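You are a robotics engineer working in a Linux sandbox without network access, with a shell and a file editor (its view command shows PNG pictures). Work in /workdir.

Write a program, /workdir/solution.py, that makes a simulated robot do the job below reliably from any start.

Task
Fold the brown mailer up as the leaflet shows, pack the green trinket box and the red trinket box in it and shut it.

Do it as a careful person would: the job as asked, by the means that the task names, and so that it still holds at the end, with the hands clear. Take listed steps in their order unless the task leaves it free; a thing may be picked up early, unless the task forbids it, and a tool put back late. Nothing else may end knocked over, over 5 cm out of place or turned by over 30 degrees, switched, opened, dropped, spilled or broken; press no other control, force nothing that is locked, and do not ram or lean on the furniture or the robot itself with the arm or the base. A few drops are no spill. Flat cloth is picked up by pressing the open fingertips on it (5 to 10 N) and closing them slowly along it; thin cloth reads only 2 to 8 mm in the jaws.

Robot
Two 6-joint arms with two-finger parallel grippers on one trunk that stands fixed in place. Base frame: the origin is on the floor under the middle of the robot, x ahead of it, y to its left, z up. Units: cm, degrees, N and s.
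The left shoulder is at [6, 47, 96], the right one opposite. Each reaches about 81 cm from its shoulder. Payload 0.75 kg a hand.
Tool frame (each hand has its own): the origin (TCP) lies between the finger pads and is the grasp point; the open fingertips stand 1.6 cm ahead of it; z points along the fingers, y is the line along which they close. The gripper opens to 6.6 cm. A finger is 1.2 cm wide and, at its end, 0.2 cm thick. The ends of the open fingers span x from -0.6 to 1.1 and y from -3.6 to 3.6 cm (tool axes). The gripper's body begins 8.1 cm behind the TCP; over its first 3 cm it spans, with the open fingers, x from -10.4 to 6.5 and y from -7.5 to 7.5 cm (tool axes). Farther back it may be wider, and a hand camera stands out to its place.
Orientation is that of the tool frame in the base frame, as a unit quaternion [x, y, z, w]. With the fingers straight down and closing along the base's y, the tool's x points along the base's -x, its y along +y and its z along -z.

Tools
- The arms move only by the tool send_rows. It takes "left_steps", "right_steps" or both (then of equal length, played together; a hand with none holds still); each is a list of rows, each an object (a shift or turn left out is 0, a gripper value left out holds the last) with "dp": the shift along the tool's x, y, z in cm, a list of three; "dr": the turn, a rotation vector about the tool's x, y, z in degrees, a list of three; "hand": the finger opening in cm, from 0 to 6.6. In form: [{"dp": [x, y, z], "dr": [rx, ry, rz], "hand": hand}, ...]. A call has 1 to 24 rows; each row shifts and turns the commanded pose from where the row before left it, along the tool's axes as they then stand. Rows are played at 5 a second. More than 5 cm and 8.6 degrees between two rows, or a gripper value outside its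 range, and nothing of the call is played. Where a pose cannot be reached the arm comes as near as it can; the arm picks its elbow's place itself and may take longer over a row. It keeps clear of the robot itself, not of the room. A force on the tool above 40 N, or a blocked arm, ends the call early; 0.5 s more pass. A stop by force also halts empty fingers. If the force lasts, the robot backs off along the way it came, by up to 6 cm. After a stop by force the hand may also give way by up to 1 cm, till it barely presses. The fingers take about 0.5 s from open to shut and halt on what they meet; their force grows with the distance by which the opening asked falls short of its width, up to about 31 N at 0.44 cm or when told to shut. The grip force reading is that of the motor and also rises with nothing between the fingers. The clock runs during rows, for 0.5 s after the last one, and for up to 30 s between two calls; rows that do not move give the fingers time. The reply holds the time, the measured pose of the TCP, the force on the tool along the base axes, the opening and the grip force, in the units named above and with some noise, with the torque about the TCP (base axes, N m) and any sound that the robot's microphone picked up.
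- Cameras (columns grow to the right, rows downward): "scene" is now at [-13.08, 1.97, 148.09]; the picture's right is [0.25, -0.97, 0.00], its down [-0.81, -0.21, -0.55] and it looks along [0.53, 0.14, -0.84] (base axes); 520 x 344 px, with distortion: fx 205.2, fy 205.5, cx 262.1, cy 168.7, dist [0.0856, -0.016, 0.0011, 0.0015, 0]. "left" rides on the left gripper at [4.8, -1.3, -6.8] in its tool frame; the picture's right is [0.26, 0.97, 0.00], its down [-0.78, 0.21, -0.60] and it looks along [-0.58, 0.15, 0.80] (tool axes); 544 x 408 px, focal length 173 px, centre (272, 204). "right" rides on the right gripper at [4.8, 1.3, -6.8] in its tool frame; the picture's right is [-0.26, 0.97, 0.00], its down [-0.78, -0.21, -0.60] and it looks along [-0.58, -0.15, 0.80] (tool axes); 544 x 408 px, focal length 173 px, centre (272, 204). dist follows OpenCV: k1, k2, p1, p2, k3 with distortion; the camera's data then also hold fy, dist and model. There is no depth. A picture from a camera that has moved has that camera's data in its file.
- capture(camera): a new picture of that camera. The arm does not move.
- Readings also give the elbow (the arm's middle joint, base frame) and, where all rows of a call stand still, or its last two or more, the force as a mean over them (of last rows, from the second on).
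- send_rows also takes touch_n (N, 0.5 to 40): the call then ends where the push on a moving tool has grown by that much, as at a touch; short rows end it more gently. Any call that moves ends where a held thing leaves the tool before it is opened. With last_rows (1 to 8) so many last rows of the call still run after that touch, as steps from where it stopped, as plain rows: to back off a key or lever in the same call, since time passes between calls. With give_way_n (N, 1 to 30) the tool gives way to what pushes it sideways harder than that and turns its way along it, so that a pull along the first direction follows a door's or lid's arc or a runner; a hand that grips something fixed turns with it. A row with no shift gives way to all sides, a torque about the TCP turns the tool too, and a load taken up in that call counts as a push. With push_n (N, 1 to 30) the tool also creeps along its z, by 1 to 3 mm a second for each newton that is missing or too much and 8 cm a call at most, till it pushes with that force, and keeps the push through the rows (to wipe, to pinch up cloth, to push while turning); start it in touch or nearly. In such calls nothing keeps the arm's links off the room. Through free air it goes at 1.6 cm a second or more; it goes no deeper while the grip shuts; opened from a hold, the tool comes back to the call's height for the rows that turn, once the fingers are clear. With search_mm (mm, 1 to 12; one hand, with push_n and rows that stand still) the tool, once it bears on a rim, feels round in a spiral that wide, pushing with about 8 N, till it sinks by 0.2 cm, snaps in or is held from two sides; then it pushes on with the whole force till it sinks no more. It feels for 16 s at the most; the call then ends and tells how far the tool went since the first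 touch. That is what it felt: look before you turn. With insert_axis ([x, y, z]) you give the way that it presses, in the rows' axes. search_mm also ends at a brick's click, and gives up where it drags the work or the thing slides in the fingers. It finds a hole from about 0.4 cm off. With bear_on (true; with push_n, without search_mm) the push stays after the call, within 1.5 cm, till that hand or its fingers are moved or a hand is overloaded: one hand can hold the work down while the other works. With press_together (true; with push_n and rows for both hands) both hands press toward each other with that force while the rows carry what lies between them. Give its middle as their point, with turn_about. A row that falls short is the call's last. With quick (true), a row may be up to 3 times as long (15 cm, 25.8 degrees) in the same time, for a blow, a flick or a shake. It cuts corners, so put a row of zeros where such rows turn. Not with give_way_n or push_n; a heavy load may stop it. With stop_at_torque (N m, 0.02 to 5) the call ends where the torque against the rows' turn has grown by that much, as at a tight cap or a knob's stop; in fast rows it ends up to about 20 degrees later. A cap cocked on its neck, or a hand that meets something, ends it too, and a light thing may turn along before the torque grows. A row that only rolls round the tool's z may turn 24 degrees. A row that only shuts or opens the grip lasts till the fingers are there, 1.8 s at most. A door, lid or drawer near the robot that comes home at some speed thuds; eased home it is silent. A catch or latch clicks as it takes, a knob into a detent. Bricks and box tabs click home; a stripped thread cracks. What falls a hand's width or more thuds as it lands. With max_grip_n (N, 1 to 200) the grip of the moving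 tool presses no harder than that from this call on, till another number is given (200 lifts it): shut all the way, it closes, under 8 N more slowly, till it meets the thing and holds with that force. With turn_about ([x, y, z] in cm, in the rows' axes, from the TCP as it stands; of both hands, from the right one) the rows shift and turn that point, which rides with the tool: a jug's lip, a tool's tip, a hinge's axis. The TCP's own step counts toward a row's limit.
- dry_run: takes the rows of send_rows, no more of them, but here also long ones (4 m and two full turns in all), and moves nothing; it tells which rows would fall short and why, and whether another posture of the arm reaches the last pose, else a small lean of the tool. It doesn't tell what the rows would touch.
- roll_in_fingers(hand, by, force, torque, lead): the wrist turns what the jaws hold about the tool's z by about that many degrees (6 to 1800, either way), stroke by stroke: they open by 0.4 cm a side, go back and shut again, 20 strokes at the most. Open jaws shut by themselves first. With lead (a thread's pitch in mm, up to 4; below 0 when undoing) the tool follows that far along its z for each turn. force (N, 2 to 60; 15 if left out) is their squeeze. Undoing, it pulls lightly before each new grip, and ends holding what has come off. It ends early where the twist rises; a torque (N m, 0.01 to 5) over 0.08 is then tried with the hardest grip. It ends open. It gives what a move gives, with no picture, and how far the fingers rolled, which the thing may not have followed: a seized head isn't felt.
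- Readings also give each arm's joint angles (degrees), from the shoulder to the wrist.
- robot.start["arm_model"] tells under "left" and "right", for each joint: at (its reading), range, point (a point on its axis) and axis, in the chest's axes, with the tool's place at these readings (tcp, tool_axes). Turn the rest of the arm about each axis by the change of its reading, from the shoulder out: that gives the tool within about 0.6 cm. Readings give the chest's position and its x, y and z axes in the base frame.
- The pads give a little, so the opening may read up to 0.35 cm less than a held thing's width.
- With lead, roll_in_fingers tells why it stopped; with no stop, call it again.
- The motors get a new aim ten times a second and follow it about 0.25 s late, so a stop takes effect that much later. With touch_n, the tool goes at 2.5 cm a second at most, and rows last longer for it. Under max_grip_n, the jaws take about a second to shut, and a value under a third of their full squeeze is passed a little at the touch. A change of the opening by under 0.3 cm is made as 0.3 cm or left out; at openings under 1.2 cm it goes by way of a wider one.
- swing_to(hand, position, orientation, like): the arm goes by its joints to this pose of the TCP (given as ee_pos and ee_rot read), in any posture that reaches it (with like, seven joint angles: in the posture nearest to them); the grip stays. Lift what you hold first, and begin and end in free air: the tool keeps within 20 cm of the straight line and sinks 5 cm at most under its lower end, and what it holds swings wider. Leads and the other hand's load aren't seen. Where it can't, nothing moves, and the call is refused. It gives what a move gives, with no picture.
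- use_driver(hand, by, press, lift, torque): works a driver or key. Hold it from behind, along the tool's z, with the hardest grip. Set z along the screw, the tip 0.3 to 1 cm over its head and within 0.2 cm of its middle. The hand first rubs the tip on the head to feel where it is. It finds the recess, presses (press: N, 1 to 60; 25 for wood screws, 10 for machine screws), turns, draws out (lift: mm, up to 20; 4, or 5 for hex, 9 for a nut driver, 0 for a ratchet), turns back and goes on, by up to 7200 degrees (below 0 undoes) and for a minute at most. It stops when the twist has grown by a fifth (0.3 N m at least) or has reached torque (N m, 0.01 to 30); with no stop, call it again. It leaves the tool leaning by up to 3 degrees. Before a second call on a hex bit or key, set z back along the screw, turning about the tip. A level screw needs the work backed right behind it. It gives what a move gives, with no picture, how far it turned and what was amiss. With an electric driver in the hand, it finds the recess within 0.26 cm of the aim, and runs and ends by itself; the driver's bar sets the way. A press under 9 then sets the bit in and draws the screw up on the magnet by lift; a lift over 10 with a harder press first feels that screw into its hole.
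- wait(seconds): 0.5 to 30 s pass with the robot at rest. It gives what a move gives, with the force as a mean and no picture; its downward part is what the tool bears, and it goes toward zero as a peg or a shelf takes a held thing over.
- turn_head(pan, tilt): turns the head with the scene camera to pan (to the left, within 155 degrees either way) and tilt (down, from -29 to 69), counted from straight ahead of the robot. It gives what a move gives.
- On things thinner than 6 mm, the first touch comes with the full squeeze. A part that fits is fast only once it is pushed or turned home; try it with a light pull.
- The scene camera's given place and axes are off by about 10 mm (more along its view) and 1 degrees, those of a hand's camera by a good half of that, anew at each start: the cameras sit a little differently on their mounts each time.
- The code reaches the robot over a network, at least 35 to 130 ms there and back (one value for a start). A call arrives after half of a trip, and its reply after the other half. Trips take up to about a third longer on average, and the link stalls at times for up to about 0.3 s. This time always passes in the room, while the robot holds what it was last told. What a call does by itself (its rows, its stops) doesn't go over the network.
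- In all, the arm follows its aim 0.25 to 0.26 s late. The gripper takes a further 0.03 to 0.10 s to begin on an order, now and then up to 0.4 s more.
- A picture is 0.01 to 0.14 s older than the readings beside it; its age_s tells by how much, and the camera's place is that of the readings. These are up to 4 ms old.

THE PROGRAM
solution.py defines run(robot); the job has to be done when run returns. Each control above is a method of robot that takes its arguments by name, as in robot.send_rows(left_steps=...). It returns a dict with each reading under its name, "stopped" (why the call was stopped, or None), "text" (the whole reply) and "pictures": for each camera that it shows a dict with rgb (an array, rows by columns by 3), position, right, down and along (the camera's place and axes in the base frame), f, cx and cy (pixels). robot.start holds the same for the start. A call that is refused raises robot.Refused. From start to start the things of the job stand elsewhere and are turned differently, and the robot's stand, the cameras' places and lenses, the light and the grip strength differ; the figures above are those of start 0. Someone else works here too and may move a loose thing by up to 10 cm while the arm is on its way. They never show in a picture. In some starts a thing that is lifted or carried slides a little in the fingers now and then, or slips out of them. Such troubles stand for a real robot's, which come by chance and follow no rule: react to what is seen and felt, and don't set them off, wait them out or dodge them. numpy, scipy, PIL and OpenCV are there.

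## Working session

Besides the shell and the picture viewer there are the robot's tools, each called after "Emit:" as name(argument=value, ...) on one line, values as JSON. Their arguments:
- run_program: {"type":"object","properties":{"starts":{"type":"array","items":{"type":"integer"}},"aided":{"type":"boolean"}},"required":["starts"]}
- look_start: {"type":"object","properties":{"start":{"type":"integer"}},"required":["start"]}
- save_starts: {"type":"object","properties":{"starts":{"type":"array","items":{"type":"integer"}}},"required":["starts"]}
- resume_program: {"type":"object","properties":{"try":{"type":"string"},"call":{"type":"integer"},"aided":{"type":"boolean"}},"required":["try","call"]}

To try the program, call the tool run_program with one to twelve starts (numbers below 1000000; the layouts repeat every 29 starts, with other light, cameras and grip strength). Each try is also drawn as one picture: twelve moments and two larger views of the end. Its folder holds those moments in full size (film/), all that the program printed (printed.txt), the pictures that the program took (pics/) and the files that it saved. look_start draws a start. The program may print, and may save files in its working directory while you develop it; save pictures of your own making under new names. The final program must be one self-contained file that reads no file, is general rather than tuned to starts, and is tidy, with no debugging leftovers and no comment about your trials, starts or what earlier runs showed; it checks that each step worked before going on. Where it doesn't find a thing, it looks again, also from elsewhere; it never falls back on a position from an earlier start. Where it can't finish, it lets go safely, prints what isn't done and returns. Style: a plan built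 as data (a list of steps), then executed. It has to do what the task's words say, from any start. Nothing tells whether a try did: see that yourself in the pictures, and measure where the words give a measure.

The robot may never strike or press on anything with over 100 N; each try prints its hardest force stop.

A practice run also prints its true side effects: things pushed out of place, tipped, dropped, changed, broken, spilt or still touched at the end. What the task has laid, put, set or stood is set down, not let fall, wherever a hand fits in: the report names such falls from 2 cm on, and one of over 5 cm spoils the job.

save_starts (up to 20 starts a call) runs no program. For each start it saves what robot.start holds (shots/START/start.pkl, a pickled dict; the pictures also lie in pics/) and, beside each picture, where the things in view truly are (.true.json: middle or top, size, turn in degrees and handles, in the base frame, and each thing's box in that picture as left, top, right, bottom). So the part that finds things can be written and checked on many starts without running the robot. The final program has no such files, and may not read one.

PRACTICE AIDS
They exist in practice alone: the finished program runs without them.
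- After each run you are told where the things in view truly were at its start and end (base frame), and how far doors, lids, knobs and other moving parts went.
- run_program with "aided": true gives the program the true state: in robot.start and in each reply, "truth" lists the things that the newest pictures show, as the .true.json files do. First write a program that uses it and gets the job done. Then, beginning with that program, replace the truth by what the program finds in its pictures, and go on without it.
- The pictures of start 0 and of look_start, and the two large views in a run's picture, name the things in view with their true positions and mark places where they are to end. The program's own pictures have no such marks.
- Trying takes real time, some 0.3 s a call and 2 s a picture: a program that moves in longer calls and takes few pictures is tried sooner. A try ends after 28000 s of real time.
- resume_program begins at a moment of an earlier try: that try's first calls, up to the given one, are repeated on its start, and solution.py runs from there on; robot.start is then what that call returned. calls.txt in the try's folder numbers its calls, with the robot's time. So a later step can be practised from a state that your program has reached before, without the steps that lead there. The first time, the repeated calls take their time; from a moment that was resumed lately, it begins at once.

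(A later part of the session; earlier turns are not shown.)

```bash
cd /workdir/dev; for f in base kin model vision arm plan; do echo "#### $f"; cat $f.py; done
```

```text
#### base
import functools
import math
import numpy as np
import cv2
from scipy.spatial.distance import cdist
from scipy.spatial.transform import Rotation as Rot

def unit(v):
    v = np.asarray(v, float); return v / np.linalg.norm(v)
def frame(z, y=None, x=None):
    z = unit(z)
    if y is not None:
        y = unit(np.asarray(y, float) - z * np.dot(y, z)); x = np.cross(y, z)
    else:
        x = unit(np.asarray(x, float) - z * np.dot(x, z)); y = np.cross(z, x)
    return np.column_stack([x, y, z])
def rv(R): return np.degrees(cv2.Rodrigues(np.ascontiguousarray(R))[0].ravel()) if 0 < np.trace(R) < 2.999 else Rot.from_matrix(R).as_rotvec(degrees=True)
def rot(v): return cv2.Rodrigues(np.radians(np.asarray(v, float)))[0]
def Rz(a): return rot([0, 0, a])
def ortho(M):
    u, _, vt = np.linalg.svd(M); return u @ vt
def sind(a): return math.sin(math.radians(a))
def cosd(a): return math.cos(math.radians(a))
UP = np.array([0, 0, 1.0])
CAM_R = {'left': ortho(np.array([[0.26, 0.97, 0], [-0.78, 0.21, -0.6], [-0.58, 0.15, 0.8]]).T),
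         'right': ortho(np.array([[-0.26, 0.97, 0], [-0.78, -0.21, -0.6], [-0.58, -0.15, 0.8]]).T)}
CAM_P = {'left': np.array([4.8, -1.3, -6.8]), 'right': np.array([4.8, 1.3, -6.8])}
SH = {'left': np.array([6, 47, 96.]), 'right': np.array([6, -47, 96.])}
#### kin

SIGN = {'left': -1.0, 'right': 1.0}
R_TOOL = np.array([[0, 0, 1.], [0, 1, 0], [-1, 0, 0]])
UPPER, BEND, FORE, HAND = 30.594, 11.31, 30.0, 19.97
def _r(ax, a):
    c, s = math.cos(math.radians(a)), math.sin(math.radians(a))
    if ax == 0: return np.array([[1, 0, 0], [0, c, -s], [0, s, c]])
    if ax == 1: return np.array([[c, 0, s], [0, 1, 0], [-s, 0, c]])
    return np.array([[c, -s, 0], [s, c, 0], [0, 0, 1]])
def chain(h, q):
    s = SIGN[h]; A = _r(2, s * q[0]); B = A @ _r(1, q[1] + BEND); C = A @ _r(1, q[1] + q[2] - 90)
    D = C @ _r(0, s * q[3]); E = D @ _r(1, q[4]); F = E @ _r(0, s * q[5])
    el = SH[h] + UPPER * B[:, 2]; wr = el + FORE * C[:, 0]; p = wr + HAND * E[:, 0]
    axes = np.array([s * A[:, 2], A[:, 1], A[:, 1], s * C[:, 0], D[:, 1], s * E[:, 0]])
    return p, F @ R_TOOL, axes, np.array([SH[h], SH[h], el, wr, wr, wr])
def ik(h, p, R):
    s = SIGN[h]; w = np.asarray(p) - HAND * R[:, 2] - SH[h]; r = math.hypot(w[0], w[1]); d = math.hypot(r, w[2])
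    c = (d * d - UPPER ** 2 - FORE ** 2) / (2 * UPPER * FORE)
    if abs(c) > 1: return None
    e = math.acos(c); a = math.atan2(r, w[2]) - math.atan2(FORE * math.sin(e), UPPER + FORE * math.cos(e))
    head = math.degrees(math.atan2(w[1], w[0])); q1 = math.degrees(a) - BEND; q2 = math.degrees(e) + BEND
    W = (_r(2, head) @ _r(1, q1 + q2 - 90)).T @ R @ R_TOOL.T
    return np.array([s * head, q1, q2, s * math.degrees(math.atan2(W[1, 0], -W[2, 0])), math.degrees(math.acos(max(-1, min(1, W[0, 0])))), s * math.degrees(math.atan2(W[0, 1], W[0, 2]))])
def joints(rep, h):
    j = rep[h + '_joint angles']; return np.array(j[:2] + j[3:], float)
#### model

TABLE_Z, THICK = 74.0, 0.28
TRINKET, BOARD = np.array([2.2, 3.2, 1.15]), np.array([7.0, 6.0, 0.3])
def _arc(cx, cy, r, a0, a1, n):
    return [(cx + r * math.cos(a), cy + r * math.sin(a)) for a in np.radians(np.linspace(a0, a1, n))]
def _sym(half):
    return half + [(-x, y) for x, y in half[::-1]]
def _panels():
    P = {'floor': (None, None, None, _sym([(8.33, -5.65), (8.33, 5.65)])),
         'F': ('floor', (0, -5.65), (-1, 0), _sym(_arc(0, -10.97, 1.0, 80, 0, 4) + [(8.05, -10.97), (8.05, -5.65)])),
         'B': ('floor', (0, 5.65), (1, 0), _sym([(8.05, 5.65), (8.05, 10.94)])),
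         'L': ('B', (0, 10.94), (1, 0), _sym([(7.22, 10.94), (7.22, 21.91)])),
         'T': ('L', (0, 21.91), (1, 0), _sym([(6.72, 21.91)] + _arc(4.85, 24.83, 1.87, 0, 90, 5)))}
    ear = [(8.0, 5.98), (12.9, 5.98), (13.35, 6.4), (13.35, 9.2), (10.8, 10.6), (8.0, 10.75)]
    tab = [(19.57, 1.9), (19.9, 2.05), (19.9, 3.8), (19.57, 3.95), (19.57, 5.08), (14.3, 5.35)]
    for side, s in (('l', -1), ('r', 1)):
        for name, parent, x, poly in (
                ('fe', 'F', 8.0, [(x, -y) for x, y in ear[::-1]]), ('be', 'B', 8.0, ear),
                ('o', 'floor', 8.33, [(8.33, -5.65), (9.0, -5.8), (13.63, -5.8), (13.63, 5.8), (9.0, 5.8), (8.33, 5.65)]),
                ('t', side + 'o', 13.63, [(13.63, -5.35), (14.3, -5.35), (14.3, 5.35), (13.63, 5.35)]),
                ('i', side + 't', 14.3, [(x, -y) for x, y in tab[::-1]] + tab),
                ('w', 'L', 7.2, [(7.2, 11.2), (8.3, 11.65), (9.5, 12.6), (10.5, 14.0), (11.6, 15.9), (11.6, 19.85), (7.2, 21.3)])):
            P[side + name] = (parent, (s * x, 0), (0, -s), [(s * u, v) for u, v in poly][::s])
    return P
PANELS = _panels()
NAMES = list(PANELS)
IDX = {n: i for i, n in enumerate(NAMES)}
SLOTS = [[(sx * x, sy * y) for x, y in ((7.47, 1.8), (7.47, 4.2), (7.95, 4.2), (7.95, 1.8))][::sx * sy] for sx in (1, -1) for sy in (1, -1)]
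LINEAGE = np.zeros((len(NAMES), len(NAMES)), bool)
for _n in NAMES[1:]:
    LINEAGE[IDX[_n]] = LINEAGE[IDX[PANELS[_n][0]]]; LINEAGE[IDX[_n], IDX[_n]] = True
def _rim(step=0.45):
    pts, out, owner = [], [], []
    for k, poly in [(IDX[n], PANELS[n][3]) for n in NAMES] + [(0, s) for s in SLOTS]:
        for a, b in zip(np.array(poly), np.roll(poly, -1, 0)):
            L = np.linalg.norm(b - a); n = int(L / step)
            for i in range(n if L > 0.5 else 0):
                pts.append(a + (b - a) * (i + 0.5) / n); out.append([(b - a)[1] / L, -(b - a)[0] / L]); owner.append(k)
    pts, out, n = np.array(pts), np.array(out), len(pts)
    face = np.repeat([1.0, -1.0], n)
    return np.c_[np.tile(pts, (2, 1)), face * THICK / 2], np.c_[np.tile(out, (2, 1)), 0 * face], face, np.tile(owner, 2)
RIM, RIM_OUT, RIM_FACE, RIM_OWNER = _rim()
LABELS = np.full((840, 840), -1, np.int16)
for _k, _poly in [(IDX[n], PANELS[n][3]) for n in NAMES] + [(-1, s) for s in SLOTS]:
    cv2.fillPoly(LABELS, [np.round((np.array(_poly) + [21, 13]) * 20 * 16).astype(np.int32)], _k, shift=4)

class Mailer:
    """Place of the floor panel and the angle of each crease (0 is flat)."""
    def __init__(s, pos, R, ang=None):
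        s.pos = np.array(pos, float); s.R = np.array(R, float); s.ang = np.zeros(len(NAMES)) if ang is None else np.array(ang, float)
    def copy(s, **ang):
        m = Mailer(s.pos, s.R, s.ang)
        for n, a in ang.items(): m[n] = a
        return m
    def __getitem__(s, n): return s.ang[IDX[n]]
    def __setitem__(s, n, a): s.ang[IDX[n]] = a
    @property
    def yaw(s): return math.degrees(math.atan2(s.R[1, 0], s.R[0, 0]))
    def frames(s):
        n = len(NAMES); R = np.zeros((n, 3, 3)); t = np.zeros((n, 3)); ax = np.zeros((n, 3)); pv = np.zeros((n, 3))
        R[0], t[0] = s.R, s.pos
        for k in range(1, n):
            parent, p, a, _ = PANELS[NAMES[k]]; j = IDX[parent]; p = np.array([*p, 0.0]); a = np.array([*a, 0.0])
            R[k] = R[j] @ (_r(0, a[0] * s.ang[k]) if a[0] else _r(1, a[1] * s.ang[k]))
            pv[k] = R[j] @ p + t[j]; t[k] = pv[k] - R[k] @ p; ax[k] = R[j] @ a
        return R, t, ax, pv
    def at(s, name, x, y, z=0.0):
        R, t, _, _ = s.frames(); return R[IDX[name]] @ [x, y, z] + t[IDX[name]]
    def __str__(s):
        return ' '.join('%s=%.0f' % (n, s[n]) for n in NAMES[1:] if abs(s[n]) > 1.5) + ' | %s %.1f' % (s.pos, s.yaw)

def cast(frames, eye, rays):
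    """Depth and number of the first panel that each ray meets."""
    R, t = frames[:2]; o = np.einsum('kji,kj->ki', R, eye - t); d = np.einsum('kji,nj->kni', R, rays)
    z = -o[:, None, 2] / np.where(abs(d[..., 2]) < 1e-9, 1e-9, d[..., 2])
    u = np.clip((o[:, None, :2] + d[..., :2] * z[..., None] + [21, 13]) * 20 + 0.5, 0, 839).astype(int)
    z = np.where((LABELS[u[..., 1], u[..., 0]] == np.arange(len(R))[:, None]) & (z > 0), z, np.inf)
    return z.min(0), z.argmin(0)
#### vision

TABLE_HUE = np.array([-0.33, 0.08], np.float32)
FINGER = np.array([[1.491, 1.47, -1.5], [0.863, 0.174, 1.516], [0.863, 0, 1.516], [-0.096, 0, 1.491], [-1.675, 0.429, -3.0]])
def sample(img, uv):
    uv = np.asarray(uv, np.float32); flat = uv.reshape(-1, uv.shape[-2], 2) if uv.ndim > 2 else uv[None]
    out = cv2.remap(img, flat[..., 0], flat[..., 1], cv2.INTER_LINEAR, borderMode=cv2.BORDER_REPLICATE)
    return out.reshape(uv.shape[:-1] + img.shape[2:])
def ramp(x, a, b): return np.clip((x - a) / (b - a), 0, 1)
def chroma(rgb):
    g = np.log(cv2.GaussianBlur(rgb.astype(np.float32), (0, 0), 0.7) + 4)
    return np.dstack([g[..., 0] - g[..., 1], g[..., 1] - g[..., 2]])

class View:
    """A picture with the place of its camera."""
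    def __init__(s, pic, eye, axes):
        s.rgb = pic['rgb']; s.eye = np.array(eye, float); s.axes = np.array(axes, float)
        s.f = np.array([pic['f'], pic.get('fy', pic['f'])]); s.c = np.array([pic['cx'], pic['cy']]) - 0.5
        s.dist = pic.get('dist'); s.eye0, s.axes0 = s.eye.copy(), s.axes.copy()
        s.info = np.diag(1 / np.array([1.5] * 3 + [4.0] * 3) ** 2)
        s.img = cv2.GaussianBlur(s.rgb.astype(np.float32), (0, 0), 0.5); s.hidden = np.zeros(s.rgb.shape[:2], np.uint8)
    def project(s, X):
        x = (np.asarray(X) - s.eye) @ s.axes; u = x[..., :2] / np.maximum(x[..., 2:], 0.05)
        if s.dist is not None:
            k1, k2, p1, p2, k3 = s.dist; a, b = u[..., 0], u[..., 1]; r = np.minimum(a * a + b * b, 3.0); k = 1 + r * (k1 + r * (k2 + r * k3))
            u = np.stack([a * k + 2 * p1 * a * b + p2 * (r + 2 * a * a), b * k + p1 * (r + 2 * b * b) + 2 * p2 * a * b], -1)
        return s.c + s.f * u
    def classify(s):
        """How much each pixel looks like card, like something behind it, like the green table; the table gives the white balance."""
        c = chroma(s.rgb); s.lum = lum = s.img.mean(-1); seen = 1.0 - s.hidden; table = (c[..., 0] < -0.18) & (lum > 30) & (s.hidden == 0)
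        s.hue = c = c - (np.median(c[table], 0) - TABLE_HUE if table.sum() > 500 else 0); s.bright = np.percentile(lum[table], 80) if table.sum() > 500 else 120.0
        card = ramp(c[..., 0], 0.0, 0.1) * ramp(c[..., 1], 0.05, 0.14) * ramp(c[..., 0], 0.7, 0.55) * ramp(lum, 8, 16)
        green = ramp(c[..., 0], -0.1, -0.22) * ramp(c[..., 1], -0.12, -0.04) * ramp(lum, 8, 14)
        pale = ramp(lum / s.bright, 0.55, 0.75) * ramp(c[..., 0], 0.1, 0.04)
        s.kind = (np.dstack([card, np.maximum(green, pale), green]) * seen[..., None]).astype(np.float32)
    def inside(s, u, margin=4):
        h, w = s.rgb.shape[:2]
        return (u[..., 0] > margin) & (u[..., 0] < w - 1 - margin) & (u[..., 1] > margin) & (u[..., 1] < h - 1 - margin)

def rim_points(frames, ix):
    R, t = frames[:2]; k = RIM_OWNER[ix]
    return np.einsum('nij,nj->ni', R[k], RIM[ix]) + t[k]
def outline(v, frames):
    """The card's visible contour: rim numbers, pixels, outward normals and whether more card lies behind."""
    R = frames[0][RIM_OWNER]; X = rim_points(frames, slice(None)); d = X - v.eye; z = d @ v.axes[:, 2]
    out = np.einsum('nij,nj->ni', R, RIM_OUT); up = R[:, :, 2] * RIM_FACE[:, None]; u = v.project(X)
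    ix = np.flatnonzero(((d * out).sum(1) * (d * up).sum(1) < 0) & (z > 1.5) & v.inside(u))
    X, d, z, u, out, up = X[ix], d[ix], z[ix], u[ix], out[ix], up[ix]
    tang = np.cross(up, out); side = np.cross(d, tang); side /= np.linalg.norm(side, axis=1)[:, None] + 1e-9
    side *= np.sign((side * (out + up)).sum(1))[:, None]
    t2 = v.project(X + 0.02 * tang) - u; length = np.linalg.norm(t2, axis=1) + 1e-9; n = np.c_[t2[:, 1], -t2[:, 0]] / length[:, None]
    n *= np.sign((n * (v.project(X + 0.02 * side) - u)).sum(1))[:, None]
    px = (z / v.f[0])[:, None]; rays = np.vstack([d, d + side * px * 2.5])
    depth, panel = cast(frames, v.eye, rays); m = len(ix); dist = np.linalg.norm(d, axis=1)
    gap = (depth[m:] - 1) * dist; behind = np.isfinite(gap)
    ok = ((depth[:m] - 1) * dist > -0.25) & (gap > 0.7) & (length > 0.04)
    return ix[ok], u[ok], n[ok], behind[ok]
def find_edges(v, frames, reach, inner=True):
    ix, u, n, behind = outline(v, frames)
    if not inner: ix, u, n, behind = ix[~behind], u[~behind], n[~behind], behind[~behind]
    if len(ix) == 0: return ix, u, n, np.zeros(0)
    s = np.arange(-reach - 3, reach + 4.0); P = u[:, None] + n[:, None] * s[:, None]; t = np.c_[-n[:, 1], n[:, 0]][:, None]
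    rgb = sum(sample(v.img, P + k * t) for k in (-1.2, 0, 1.2)) / 3; kind = sample(v.kind, P) * v.inside(P, 0)[..., None]
    before = lambda a: (a[:, 1:-5] + a[:, 2:-4]) / 2; after = lambda a: (a[:, 4:-2] + a[:, 5:-1]) / 2
    card, back = kind[..., 0], kind[..., 1]; lum = np.log(rgb.mean(-1) + 6)
    step = abs(after(lum) - before(lum)); both = np.minimum(before(card), after(card))
    score = np.where(behind[:, None], both * step / (step + 0.1), before(card) * after(back))
    score = score * (1 - 0.4 * (s[3:-3] / (reach + 0.5)) ** 2); k = score.argmax(1); i = np.arange(len(k))
    win = rgb[i[:, None], k[:, None] + np.arange(7)]; dc = win[:, 5:].mean(1) - win[:, :2].mean(1)
    g = np.maximum((np.diff(win, axis=1) * dc[:, None]).sum(-1), 0); g = np.maximum(g - 0.15 * g.max(1, keepdims=True), 0)
    off = s[k + 3] + (g * (np.arange(6) - 2.5)).sum(1) / (g.sum(1) + 1e-6)
    w = np.where(behind, 0.3 * ramp(score[i, k], 0.25, 0.6), ramp(score[i, k], 0.25, 0.6)); ok = w > 0
    return ix[ok], (u + n * off[:, None])[ok], n[ok], w[ok]

def fit(m, views, spread, reaches=(12, 8, 5, 3, 3), move=(1.0, 3.0), lift=(0.02, 0.1), inner=True):
    """Fit the mailer and the cameras' places to the edges in the views. Returns the mailer and its covariance."""
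    m0, m = m, m.copy(); n = len(NAMES); size = 5 + n + 6 * len(views); deg = math.pi / 180
    sd = np.r_[move[0], move[0], lift[0], lift[1], lift[1], move[1], [spread.get(k, spread.get('*', 0.01)) for k in NAMES[1:]]]
    for reach in reaches:
        frames = m.frames(); found = [find_edges(v, frames, reach, inner and reach < 9) for v in views]
        for it in range(3):
            frames = m.frames(); H = np.zeros((size, size)); g = np.zeros(size); own = np.arange(5 + n)
            H[own, own] = 1 / sd ** 2; g[own] = np.r_[m.pos - m0.pos, rv(m.R @ m0.R.T), (m.ang - m0.ang)[1:]] / sd ** 2
            for j, (v, (ix, target, normal, w)) in enumerate(zip(views, found)):
                cam = 5 + n + 6 * j + np.arange(6); H[np.ix_(cam, cam)] += v.info
                g[cam] += v.info @ np.r_[v.eye - v.eye0, rv(v.axes @ v.axes0.T)]
                v.support = 0.0; v.hits = np.zeros(n)
                if len(ix) == 0: continue
                X = rim_points(frames, ix); u = v.project(X); r = ((u - target) * normal).sum(1)
                G = np.stack([((v.project(X + 0.01 * e) - u) * normal).sum(1) * 100 for e in np.eye(3)], 1)
                hinge = (np.cross(X[:, None] - frames[3][None, 1:], G[:, None]) * frames[2][None, 1:]).sum(-1) * LINEAGE[RIM_OWNER[ix], 1:]
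                J = np.c_[G, np.cross(X - m.pos, G) * deg, hinge * deg, -G, -np.cross(X - v.eye, G) * deg]
                scale = max(0.8, reach / 3.5); W = w / (1 + (r / scale) ** 2) ** 2 / (1.2 * scale ** 0.5) ** 2
                both = np.r_[own, cam]; H[np.ix_(both, both)] += J.T @ (J * W[:, None]); g[both] += J.T @ (W * r)
< truncated lines 230-357 >
...(s.robot.capture(camera=name), tag)['pictures'][name]
    def view(s, a, pic=None, sure=(0.12, 0.25), tag=''):
        v = View(pic or s.picture(a.h, tag), *a.camera()); v.info = np.diag(1 / np.repeat(sure, 3) ** 2); v.arm = a; v.q = a.q.copy()
        v.hidden = finger_mask(a, v, a.opening); v.classify()
        return v

def finger_pixels(h, mount, X, view):
    x = (X - CAM_P[h] - mount[:3]) @ (rot(mount[3:]) @ CAM_R[h]); return view.c + view.f * x[..., :2] / x[..., 2:]
def finger_edges(h, mount, opening, view):
    U, N = [], []
    for side in (1, -1):
        P = (FINGER + [0, opening / 2, 0]) * [1, side, 1]
        for i, t in ((0, np.linspace(0.06, 0.94, 14)), (2, np.linspace(0.25, 0.75, 5)), (3, np.linspace(0.06, 0.94, 18))):
            u = finger_pixels(h, mount, P[i] + (P[i + 1] - P[i]) * t[:, None], view); d = unit(u[-1] - u[0])
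            U.append(u); N.append(np.tile(np.array([-d[1], d[0]]) * side, (len(t), 1)))
    return np.vstack(U), np.vstack(N)
def finger_mask(a, view, opening):
    mask = np.zeros(view.rgb.shape[:2], np.uint8)
    body = np.vstack([FINGER, [[1.5, 0.3, -1.5], [2.3, 0.5, -3.2], [2.3, 2.2, -3.2], [-1.9, 2.2, -4.4], [-1.9, 0.6, -4.4], [2.4, 0.6, -5.8], [2.4, 2.2, -5.8]]])
    for side in (1, -1):
        x = ((body + [0, opening / 2, 0]) * [1, side, 1] - a.cam_p) @ a.cam_R; u = view.c + view.f * x[:, :2] / np.maximum(x[:, 2:], 0.4)
        for part in (u[:6], u[[0, 4, 5, 6, 7, 8, 9, 10, 11]]): cv2.fillConvexPoly(mask, cv2.convexHull(np.round(part).astype(np.int32)), 1)
    return cv2.dilate(mask, np.ones((3, 3), np.uint8))
def find_mount(a, shots):
    """Where the camera sits on the hand, from the fingers' outline. shots: [(opening, view)]."""
    view = shots[0][1]; groups = {}
    for opening, v in shots: groups.setdefault(round(opening), []).append((opening, v.rgb))
    images = [(np.mean([o for o, _ in g]), np.max([im for _, im in g], 0).astype(np.float32).mean(-1)) for g in groups.values()]
    mount, rng = np.zeros(6), np.random.default_rng(0); sd = np.array([0.55, 0.55, 0.6, 0.45, 0.45, 0.45])
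    for width, spread, count in ((5, 1.0, 700), (3, 0.3, 250), (1.5, 0.1, 200)):
        soft = [(o, cv2.GaussianBlur(np.log(g + 10), (0, 0), width * 0.7)) for o, g in images]
        def score(x):
            edges = [(g, *finger_edges(a.h, x, o, view)) for o, g in soft]
            return sum(np.clip(sample(g, U + N * width) - sample(g, U - N * width), -1, 1).sum() for g, U, N in edges)
        best = score(mount)
        for i in range(count):
            x = rng.normal(size=6) * sd * spread if spread == 1 and i < 400 else mount + rng.normal(size=6) * sd * spread * 0.3
            if score(x) > best: best, mount = score(x), x
    for reach in (7, 5, 3, 3):
        found, t = [], np.arange(-reach, reach + 0.01, 0.25)
        for o, g in images:
            U, N = finger_edges(a.h, mount, o, view); line = sample(cv2.GaussianBlur(g, (0, 0), 0.6), U[:, None] + N[:, None] * t[:, None])
            d = line[:, 4:] - line[:, :-4]; top = d.max(1, keepdims=True)
            w = np.maximum(d - 0.6 * top, 0) * (abs(np.arange(d.shape[1]) - d.argmax(1)[:, None]) < 6)
            found.append((o, U + N * ((w * t[2:-2]).sum(1) / (w.sum(1) + 1e-9))[:, None], N, ramp(top[:, 0], 5, 20)))
        miss = lambda x: np.concatenate([((finger_edges(a.h, x, o, view)[0] - T) * N).sum(1) * w for o, T, N, w in found] + [0.3 * x / sd])
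        for _ in range(3):
            r = miss(mount); J = np.array([(miss(mount + 1e-3 * e) - r) * 1e3 for e in np.eye(6)]).T
            w = 1 / (1 + (r * 5 / reach) ** 2); w[-6:] = 1; mount = mount - np.linalg.solve(J.T @ (J * w[:, None]), J.T @ (w * r))
    a.cam_p, a.cam_R = CAM_P[a.h] + mount[:3], rot(mount[3:]) @ CAM_R[a.h]
    log('mount', a.h, mount, np.median(abs(r)))
    return np.median(abs(r)) < 0.6

def calibrate(rig, m, views):
    """Joint offsets of both arms and the flat blank's place, from views of it."""
    n = 12; sd = np.r_[5.0, 5, 10, np.tile([2.0, 1.2, 1.5, 3.5, 3, 2.5] + [0.1] * 3 + [0.06] * 3, 2)]; x = np.zeros(3 + 2 * n); m0 = m.copy()
    def apply(x):
        for a, y in zip(rig.arms, x[3:].reshape(2, n)): a.zero, a.base, a.tip = y[:6], y[6:9], TIP + y[9:]
        return Mailer(m0.pos + [x[0], x[1], 0], Rz(x[2]) @ m0.R)
    for reaches, sure in (((36, 26, 18, 12, 8, 5, 3), (1.5, 4.0)), ((14, 9, 6, 4, 3), (0.7, 1.5)), ((5, 3, 3), (0.7, 1.5))):
        seen = []
        for v in views:
            v.eye0, v.axes0 = v.eye, v.axes = v.arm.camera(v.q); v.info = np.diag(1 / np.repeat(sure, 3) ** 2)
            C = fit(m, [v], {}, reaches, (1e-3, 1e-3), (1e-3, 1e-3), False)[1][-6:, -6:]
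            if v.support > 30: seen.append((v, (v.eye - m.pos) @ m.R, m.R.T @ v.axes, np.linalg.cholesky(np.linalg.inv(4 * C + np.diag(np.repeat([0.05, 0.1], 3) ** 2))).T))
        def miss(x):
            mm = apply(x); out = []
            for v, eye, axes, W in seen:
                e, A = v.arm.camera(v.q); out.append(W @ np.r_[e - mm.pos - mm.R @ eye, rv(A @ (mm.R @ axes).T)])
            return np.array(out).reshape(-1, 6)
        for it in range(8):
            r = miss(x); J = np.array([(miss(x + 1e-2 * e) - r).ravel() * 100 for e in np.eye(len(x))]).T
            size = np.linalg.norm(r, axis=1); w = np.repeat(1 / (1 + (size / max(3.0, 1.5 * np.median(size))) ** 2) ** 2, 6)
            x = x - np.linalg.solve(J.T @ (J * w[:, None]) + np.diag(1 / sd ** 2), J.T @ (w * r.ravel()) + x / sd ** 2)
        m = apply(x); log('cal', size.round(1), [int(v.support) for v in views])
    log('cal', m, x[3:15], x[15:])
    return m, [sum(v.arm is a and e < 5 for (v, *_), e in zip(seen, size)) for a in rig.arms]
#### plan

LIMITS = np.array([[-170, 170], [-100, 68], [10, 170], [-168, 168], [12, 122], [-168, 168]])
def _skin():
    g = np.mgrid[-20:20:0.9, -11:27:0.9].reshape(2, -1).T; k = LABELS[((g[:, 1] + 13) * 20).astype(int), ((g[:, 0] + 21) * 20).astype(int)]
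    half = len(RIM) // 2
    return np.vstack([np.c_[g, 0 * k][k >= 0], RIM[:half] * [1, 1, 0]]), np.r_[k[k >= 0], RIM_OWNER[:half]]
SKIN, SKIN_OWNER = _skin()
def skin(m):
    R, t = m.frames()[:2]; return np.einsum('nij,nj->ni', R[SKIN_OWNER], SKIN) + t[SKIN_OWNER]
BODY = np.array([[-0.5, 0, -10.35, 1.8, 7.5, 1.1], [-5.3, 0, -13.1, 5.9, 2.3, 2.2], [3.4, 0, -9.9, 2.6, 2.4, 1.0], [-1, 0, -20, 3.4, 3.8, 5.0]])
BODY_POINTS = np.vstack([b[:3] + b[3:] * np.stack(np.meshgrid(*[np.linspace(-1, 1, int(h / 1.6) + 2) for h in b[3:]]), -1).reshape(-1, 3) for b in BODY])
@functools.lru_cache(None)
def finger_points(opening, step=0.25):
    s = np.r_[np.arange(-0.1, 3, step), np.arange(3, 7.6, 2 * step)]
    return np.vstack([np.c_[x, b * (opening / 2 + y), -s] for x in (np.minimum(0.5 + 0.26 * s, 2.2), -np.minimum(0.5 + 0.4 * s, 3.0)) for b in (1, -1) for y in (0.095 * s, np.minimum(0.22 + 0.43 * s, 2.5))])
def hand_gaps(X, opening):
    """Distances of points (in the tool's axes, from between the fingertips) to the fingers and to the hand's body."""
    u, s, big = abs(X[:, 1]) - opening / 2, -X[:, 2], np.maximum; t = np.minimum(s, 6.3); x = abs(X[:, 0] + 0.07 * t) - 0.5 - 0.33 * t
    finger = big(big(big(0.095 * s - u, (u - 0.22 - 0.43 * s) * 0.92), big(u - 2.5, x * 0.95)), big(-0.1 - s, s - 9.3))
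    return finger, functools.reduce(np.minimum, [box_gap(X - b[:3], b[3:]) for b in BODY])
def box_gap(X, half):
    d = abs(X) - half; return np.maximum(np.maximum(d[:, 0], d[:, 1]), d[:, 2])
def bulk(a, q, opening):
    """Points of the fingers, the hand's body and the forearm's middle line."""
    p, R, _, pt = chain(a.h, q + a.zero); p = p + R @ a.tip + a.base
    return p + finger_points(round(opening, 1), 0.5) @ R.T, p + BODY_POINTS @ R.T, pt[2] + (pt[3] - pt[2]) * np.linspace(0, 1, 13)[:, None], p, R
def sweep(a, poses):
    """The room that an arm takes up in several postures (joints, opening), thinned out."""
    parts = [bulk(a, q, o) for q, o in poses]; thin = lambda X, size: X[np.unique(np.round(X / size), axis=0, return_index=True)[1]]
    return thin(np.vstack([x for b in parts for x in b[:2]]), 1.2), thin(np.vstack([b[2] for b in parts]), 2.0)

class World:
    """What the arms have to keep clear of: the mailer, and other things as boxes (centre, axes, half size)."""
    def __init__(s, m):
        s.m = m; s.things = {'platform': (np.array([0, 0, 74.0]), np.eye(3), np.array([18.8, 70, 9.3]))}
    def gaps(s, a, q, opening, cloud, touch, other):
        fingers, body, arm, p, R = bulk(a, q, opening)
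        def near(X):
            X = (X - p) @ R; ok = box_gap(X - [-2, 0, -12], np.array([12.5, 11.5, 15])) < 0; return ok, hand_gaps(X[ok], opening)
        yield min(body[:, 2].min() - TABLE_Z - 1.2, 9 if 'table' in touch else fingers[:, 2].min() - TABLE_Z - 0.2)
        if other:
            f, b = near(other[0])[1]; yield min(b.min(initial=9) - 1.7, f.min(initial=9) - 1.0)
            yield min(np.min(hand_gaps((other[1] - p) @ R, opening)) - 6.0, cdist(np.vstack(other), arm[4::2]).min() - 6.0)
        ok, (f, b) = near(cloud[0]); allowed = np.array([n in touch for n in NAMES])
        yield min(b.min(initial=9) - 0.7, f[~allowed[cloud[1][ok]]].min(initial=9) - 0.4)
        if a.held: yield min(box_gap(((cloud[0] - p) @ R - a.held[0]) @ a.held[1], a.held[2]).min(), p[2] - TABLE_Z - 4.0) - 0.5
        for name, (c, A, half) in s.things.items():
            yield min(box_gap((body - c) @ A, half).min() - 1.0, box_gap((arm - c) @ A, half).min() - 5.0,
                      9 if name in touch else box_gap((fingers - c) @ A, half).min() - 0.6)
    def room(s, a, q, opening, cloud, touch=(), other=None, least=-np.inf):
        """By how much the arm is clearer than it has to be. touch: what the fingers may meet."""
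        room = 9.0
        for gap in s.gaps(a, q, opening, cloud, touch, other):
            room = min(room, gap)
            if room < least: break
        return room

class Mark:
    """A pose on a stroke, with the mailer's shape there and what the fingers may touch."""
    def __init__(s, p, R, opening, m, touch=(), load=None, alone=False):
        s.p, s.R, s.opening, s.m, s.touch, s.load, s.alone = p, R, opening, m, touch, np.zeros(3) if load is None else load, alone
    def __iter__(s): return iter((s.p, s.R, s.opening, s.load))
def cloud_of(m):
    if isinstance(m, tuple): return m
    key = (m.pos.tobytes(), m.R.tobytes(), m.ang.tobytes())
    if getattr(m, 'key', None) != key: m.key, m.cloud = key, (skin(m), SKIN_OWNER)
    return m.cloud
def joined(shapes):
    X, k = map(np.concatenate, zip(*map(cloud_of, shapes))); ix = np.unique(np.c_[np.round(X / 0.6), k], axis=0, return_index=True)[1]
    return X[ix], k[ix]
def strain(q):
    """How awkward a posture is: stretched, near a joint's stop or near the wrist's dead point."""
    return (max(0, 45 - q[2]) / 20) ** 2 + (max(0, 30 - q[4]) / 14) ** 2 + (max(0, q[1] - 58) / 9) ** 2 + (max(0, abs(q[5]) - 130) / 50) ** 2 + (max(0, q[2] - 140) / 15) ** 2
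def postures(a, marks):
    out = []
    for k in marks:
        q = a.solve(k.p, k.R)
        if q is None or (q < LIMITS[:, 0]).any() or (q > LIMITS[:, 1]).any() or (out and abs(q - out[-1]).max() > 100): return None
        out.append(q)
    return out
def tightness(gap): return 2.5 * max(0, 1 - gap) ** 2
def best_strokes(world, options, other=None, count=1, least=-0.25, limit=np.inf):
    """The cheapest clear strokes. options: (cost, arm, function that gives the marks or None[, the strain already counted])."""
    found = []
    for cost, a, make, *known in sorted(options, key=lambda o: o[0]):
        bar = found[count - 1][0] if len(found) >= count else limit
        if cost >= bar: break
        marks = make(); qs = marks and postures(a, marks)
        if not qs: continue
        cost += max(map(strain, qs)) - (known[0] if known else 0); gap = 1.0
        for k, q in list(zip(marks, qs))[::-1]:
            if gap < least or cost + tightness(gap) >= bar: break
            gap = min(gap, world.room(a, q, k.opening, cloud_of(k.m), k.touch, None if k.alone else other, least))
        if gap >= least and cost + tightness(gap) < bar: found = sorted(found + [(cost + tightness(gap), a, marks, gap)], key=lambda o: o[0])
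    return found
@functools.lru_cache(None)
def attitudes(leans=(0, 12, 24, 36, 48), turn=30):
    return [(lean, rot(lean * np.array([cosd(az), sind(az), 0])) @ np.diag([-1.0, 1, -1]) @ Rz(spin))
            for lean in leans for az in range(0, 360 if lean else 1, 30) for spin in range(0, 360, turn)]
def reach_cost(a, p, R):
    q = a.solve(p, R); return np.inf if q is None or (q < LIMITS[:, 0] - 6).any() or (q > LIMITS[:, 1] + 6).any() else strain(q)

def raised(a, q, height, radius=99.0):
    """The posture with the fingertips at least that high, and the wrist no farther out than radius."""
    p, R = a.pose(q); p = p + max(0, TABLE_Z + height - p[2]) * UP; w = p - R[:, 2] * (HAND + 1.5) - SH[a.h]
    r = math.hypot(*w[:2]); p[:2] -= w[:2] / r * max(0, r - min(radius, math.sqrt(max(58.5 ** 2 - w[2] ** 2, 100))))
    up = a.solve(p, R)
    return q if up is None or abs(up - q).max() > 110 or (up < LIMITS[:, 0] - 4).any() or (up > LIMITS[:, 1] + 3).any() else up
def route(world, a, q1, opening, other):
    """Postures that lead from the arm's goal to q1 through free air."""
    cloud = cloud_of(world.m); q0 = a.goal; wide = max(opening, a.opening); best = (-np.inf, None)
    room = lambda q: min(world.room(a, q, o, cloud, (), other) for o in {round(opening, 1), round(a.opening, 1)})
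    ends = [(a.pose(q)[0], room(q)) for q in (q0, q1)]
    for h0, h1, radius in [(0, 0, 99)] + [(h, k, r) for r in (99, 40, 28) for h, k in ((10, 10), (17, 17), (26, 0), (0, 26), (26, 26), (32, 32))]:
        via = [q0, raised(a, q0, h0), raised(a, q0, h0, radius), raised(a, q1, h1, radius), raised(a, q1, h1), q1]; worst = np.inf
        for u, v in zip(via, via[1:]):
            n = int(abs((v - u) * [1, 1, 0.9, 0.4, 0.45, 0.25]).max() / 1.6)
            for t in np.arange(1, n + 1) / max(n, 1):
                q = u + (v - u) * t; p = a.pose(q)[0]
                need = min([1.5] + [g - 0.3 + 0.2 * np.linalg.norm(p - e) for e, g in ends]); worst = min(worst, room(q) - need)
                if worst < best[0]: break
        if worst > best[0]: best = worst, [v for u, v in zip(via, via[1:]) if abs(v - u).max() > 0.01]
        if worst >= 0: break
    if best[0] < -1.4: raise Trouble('no free way for the %s arm' % a.h)
    return best[1]
def travel(rig, world, a, q1, opening):
    b = rig.other(a); rows, q0 = [], a.goal; a.planted = False
    for q in route(world, a, q1, a.opening if opening is None else opening, sweep(b, [(b.q, b.opening)])):
        rows += [(v, None, np.zeros(3)) for v in rig.blend(a, q0, q)]; q0 = q
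    rows += [(q1, None, np.zeros(3))]; rows[len(rows) // 2] = (rows[len(rows) // 2][0], opening, np.zeros(3))
    if not rig.play({a: rows}): raise Trouble('the %s arm was stopped on its way' % a.h)
```

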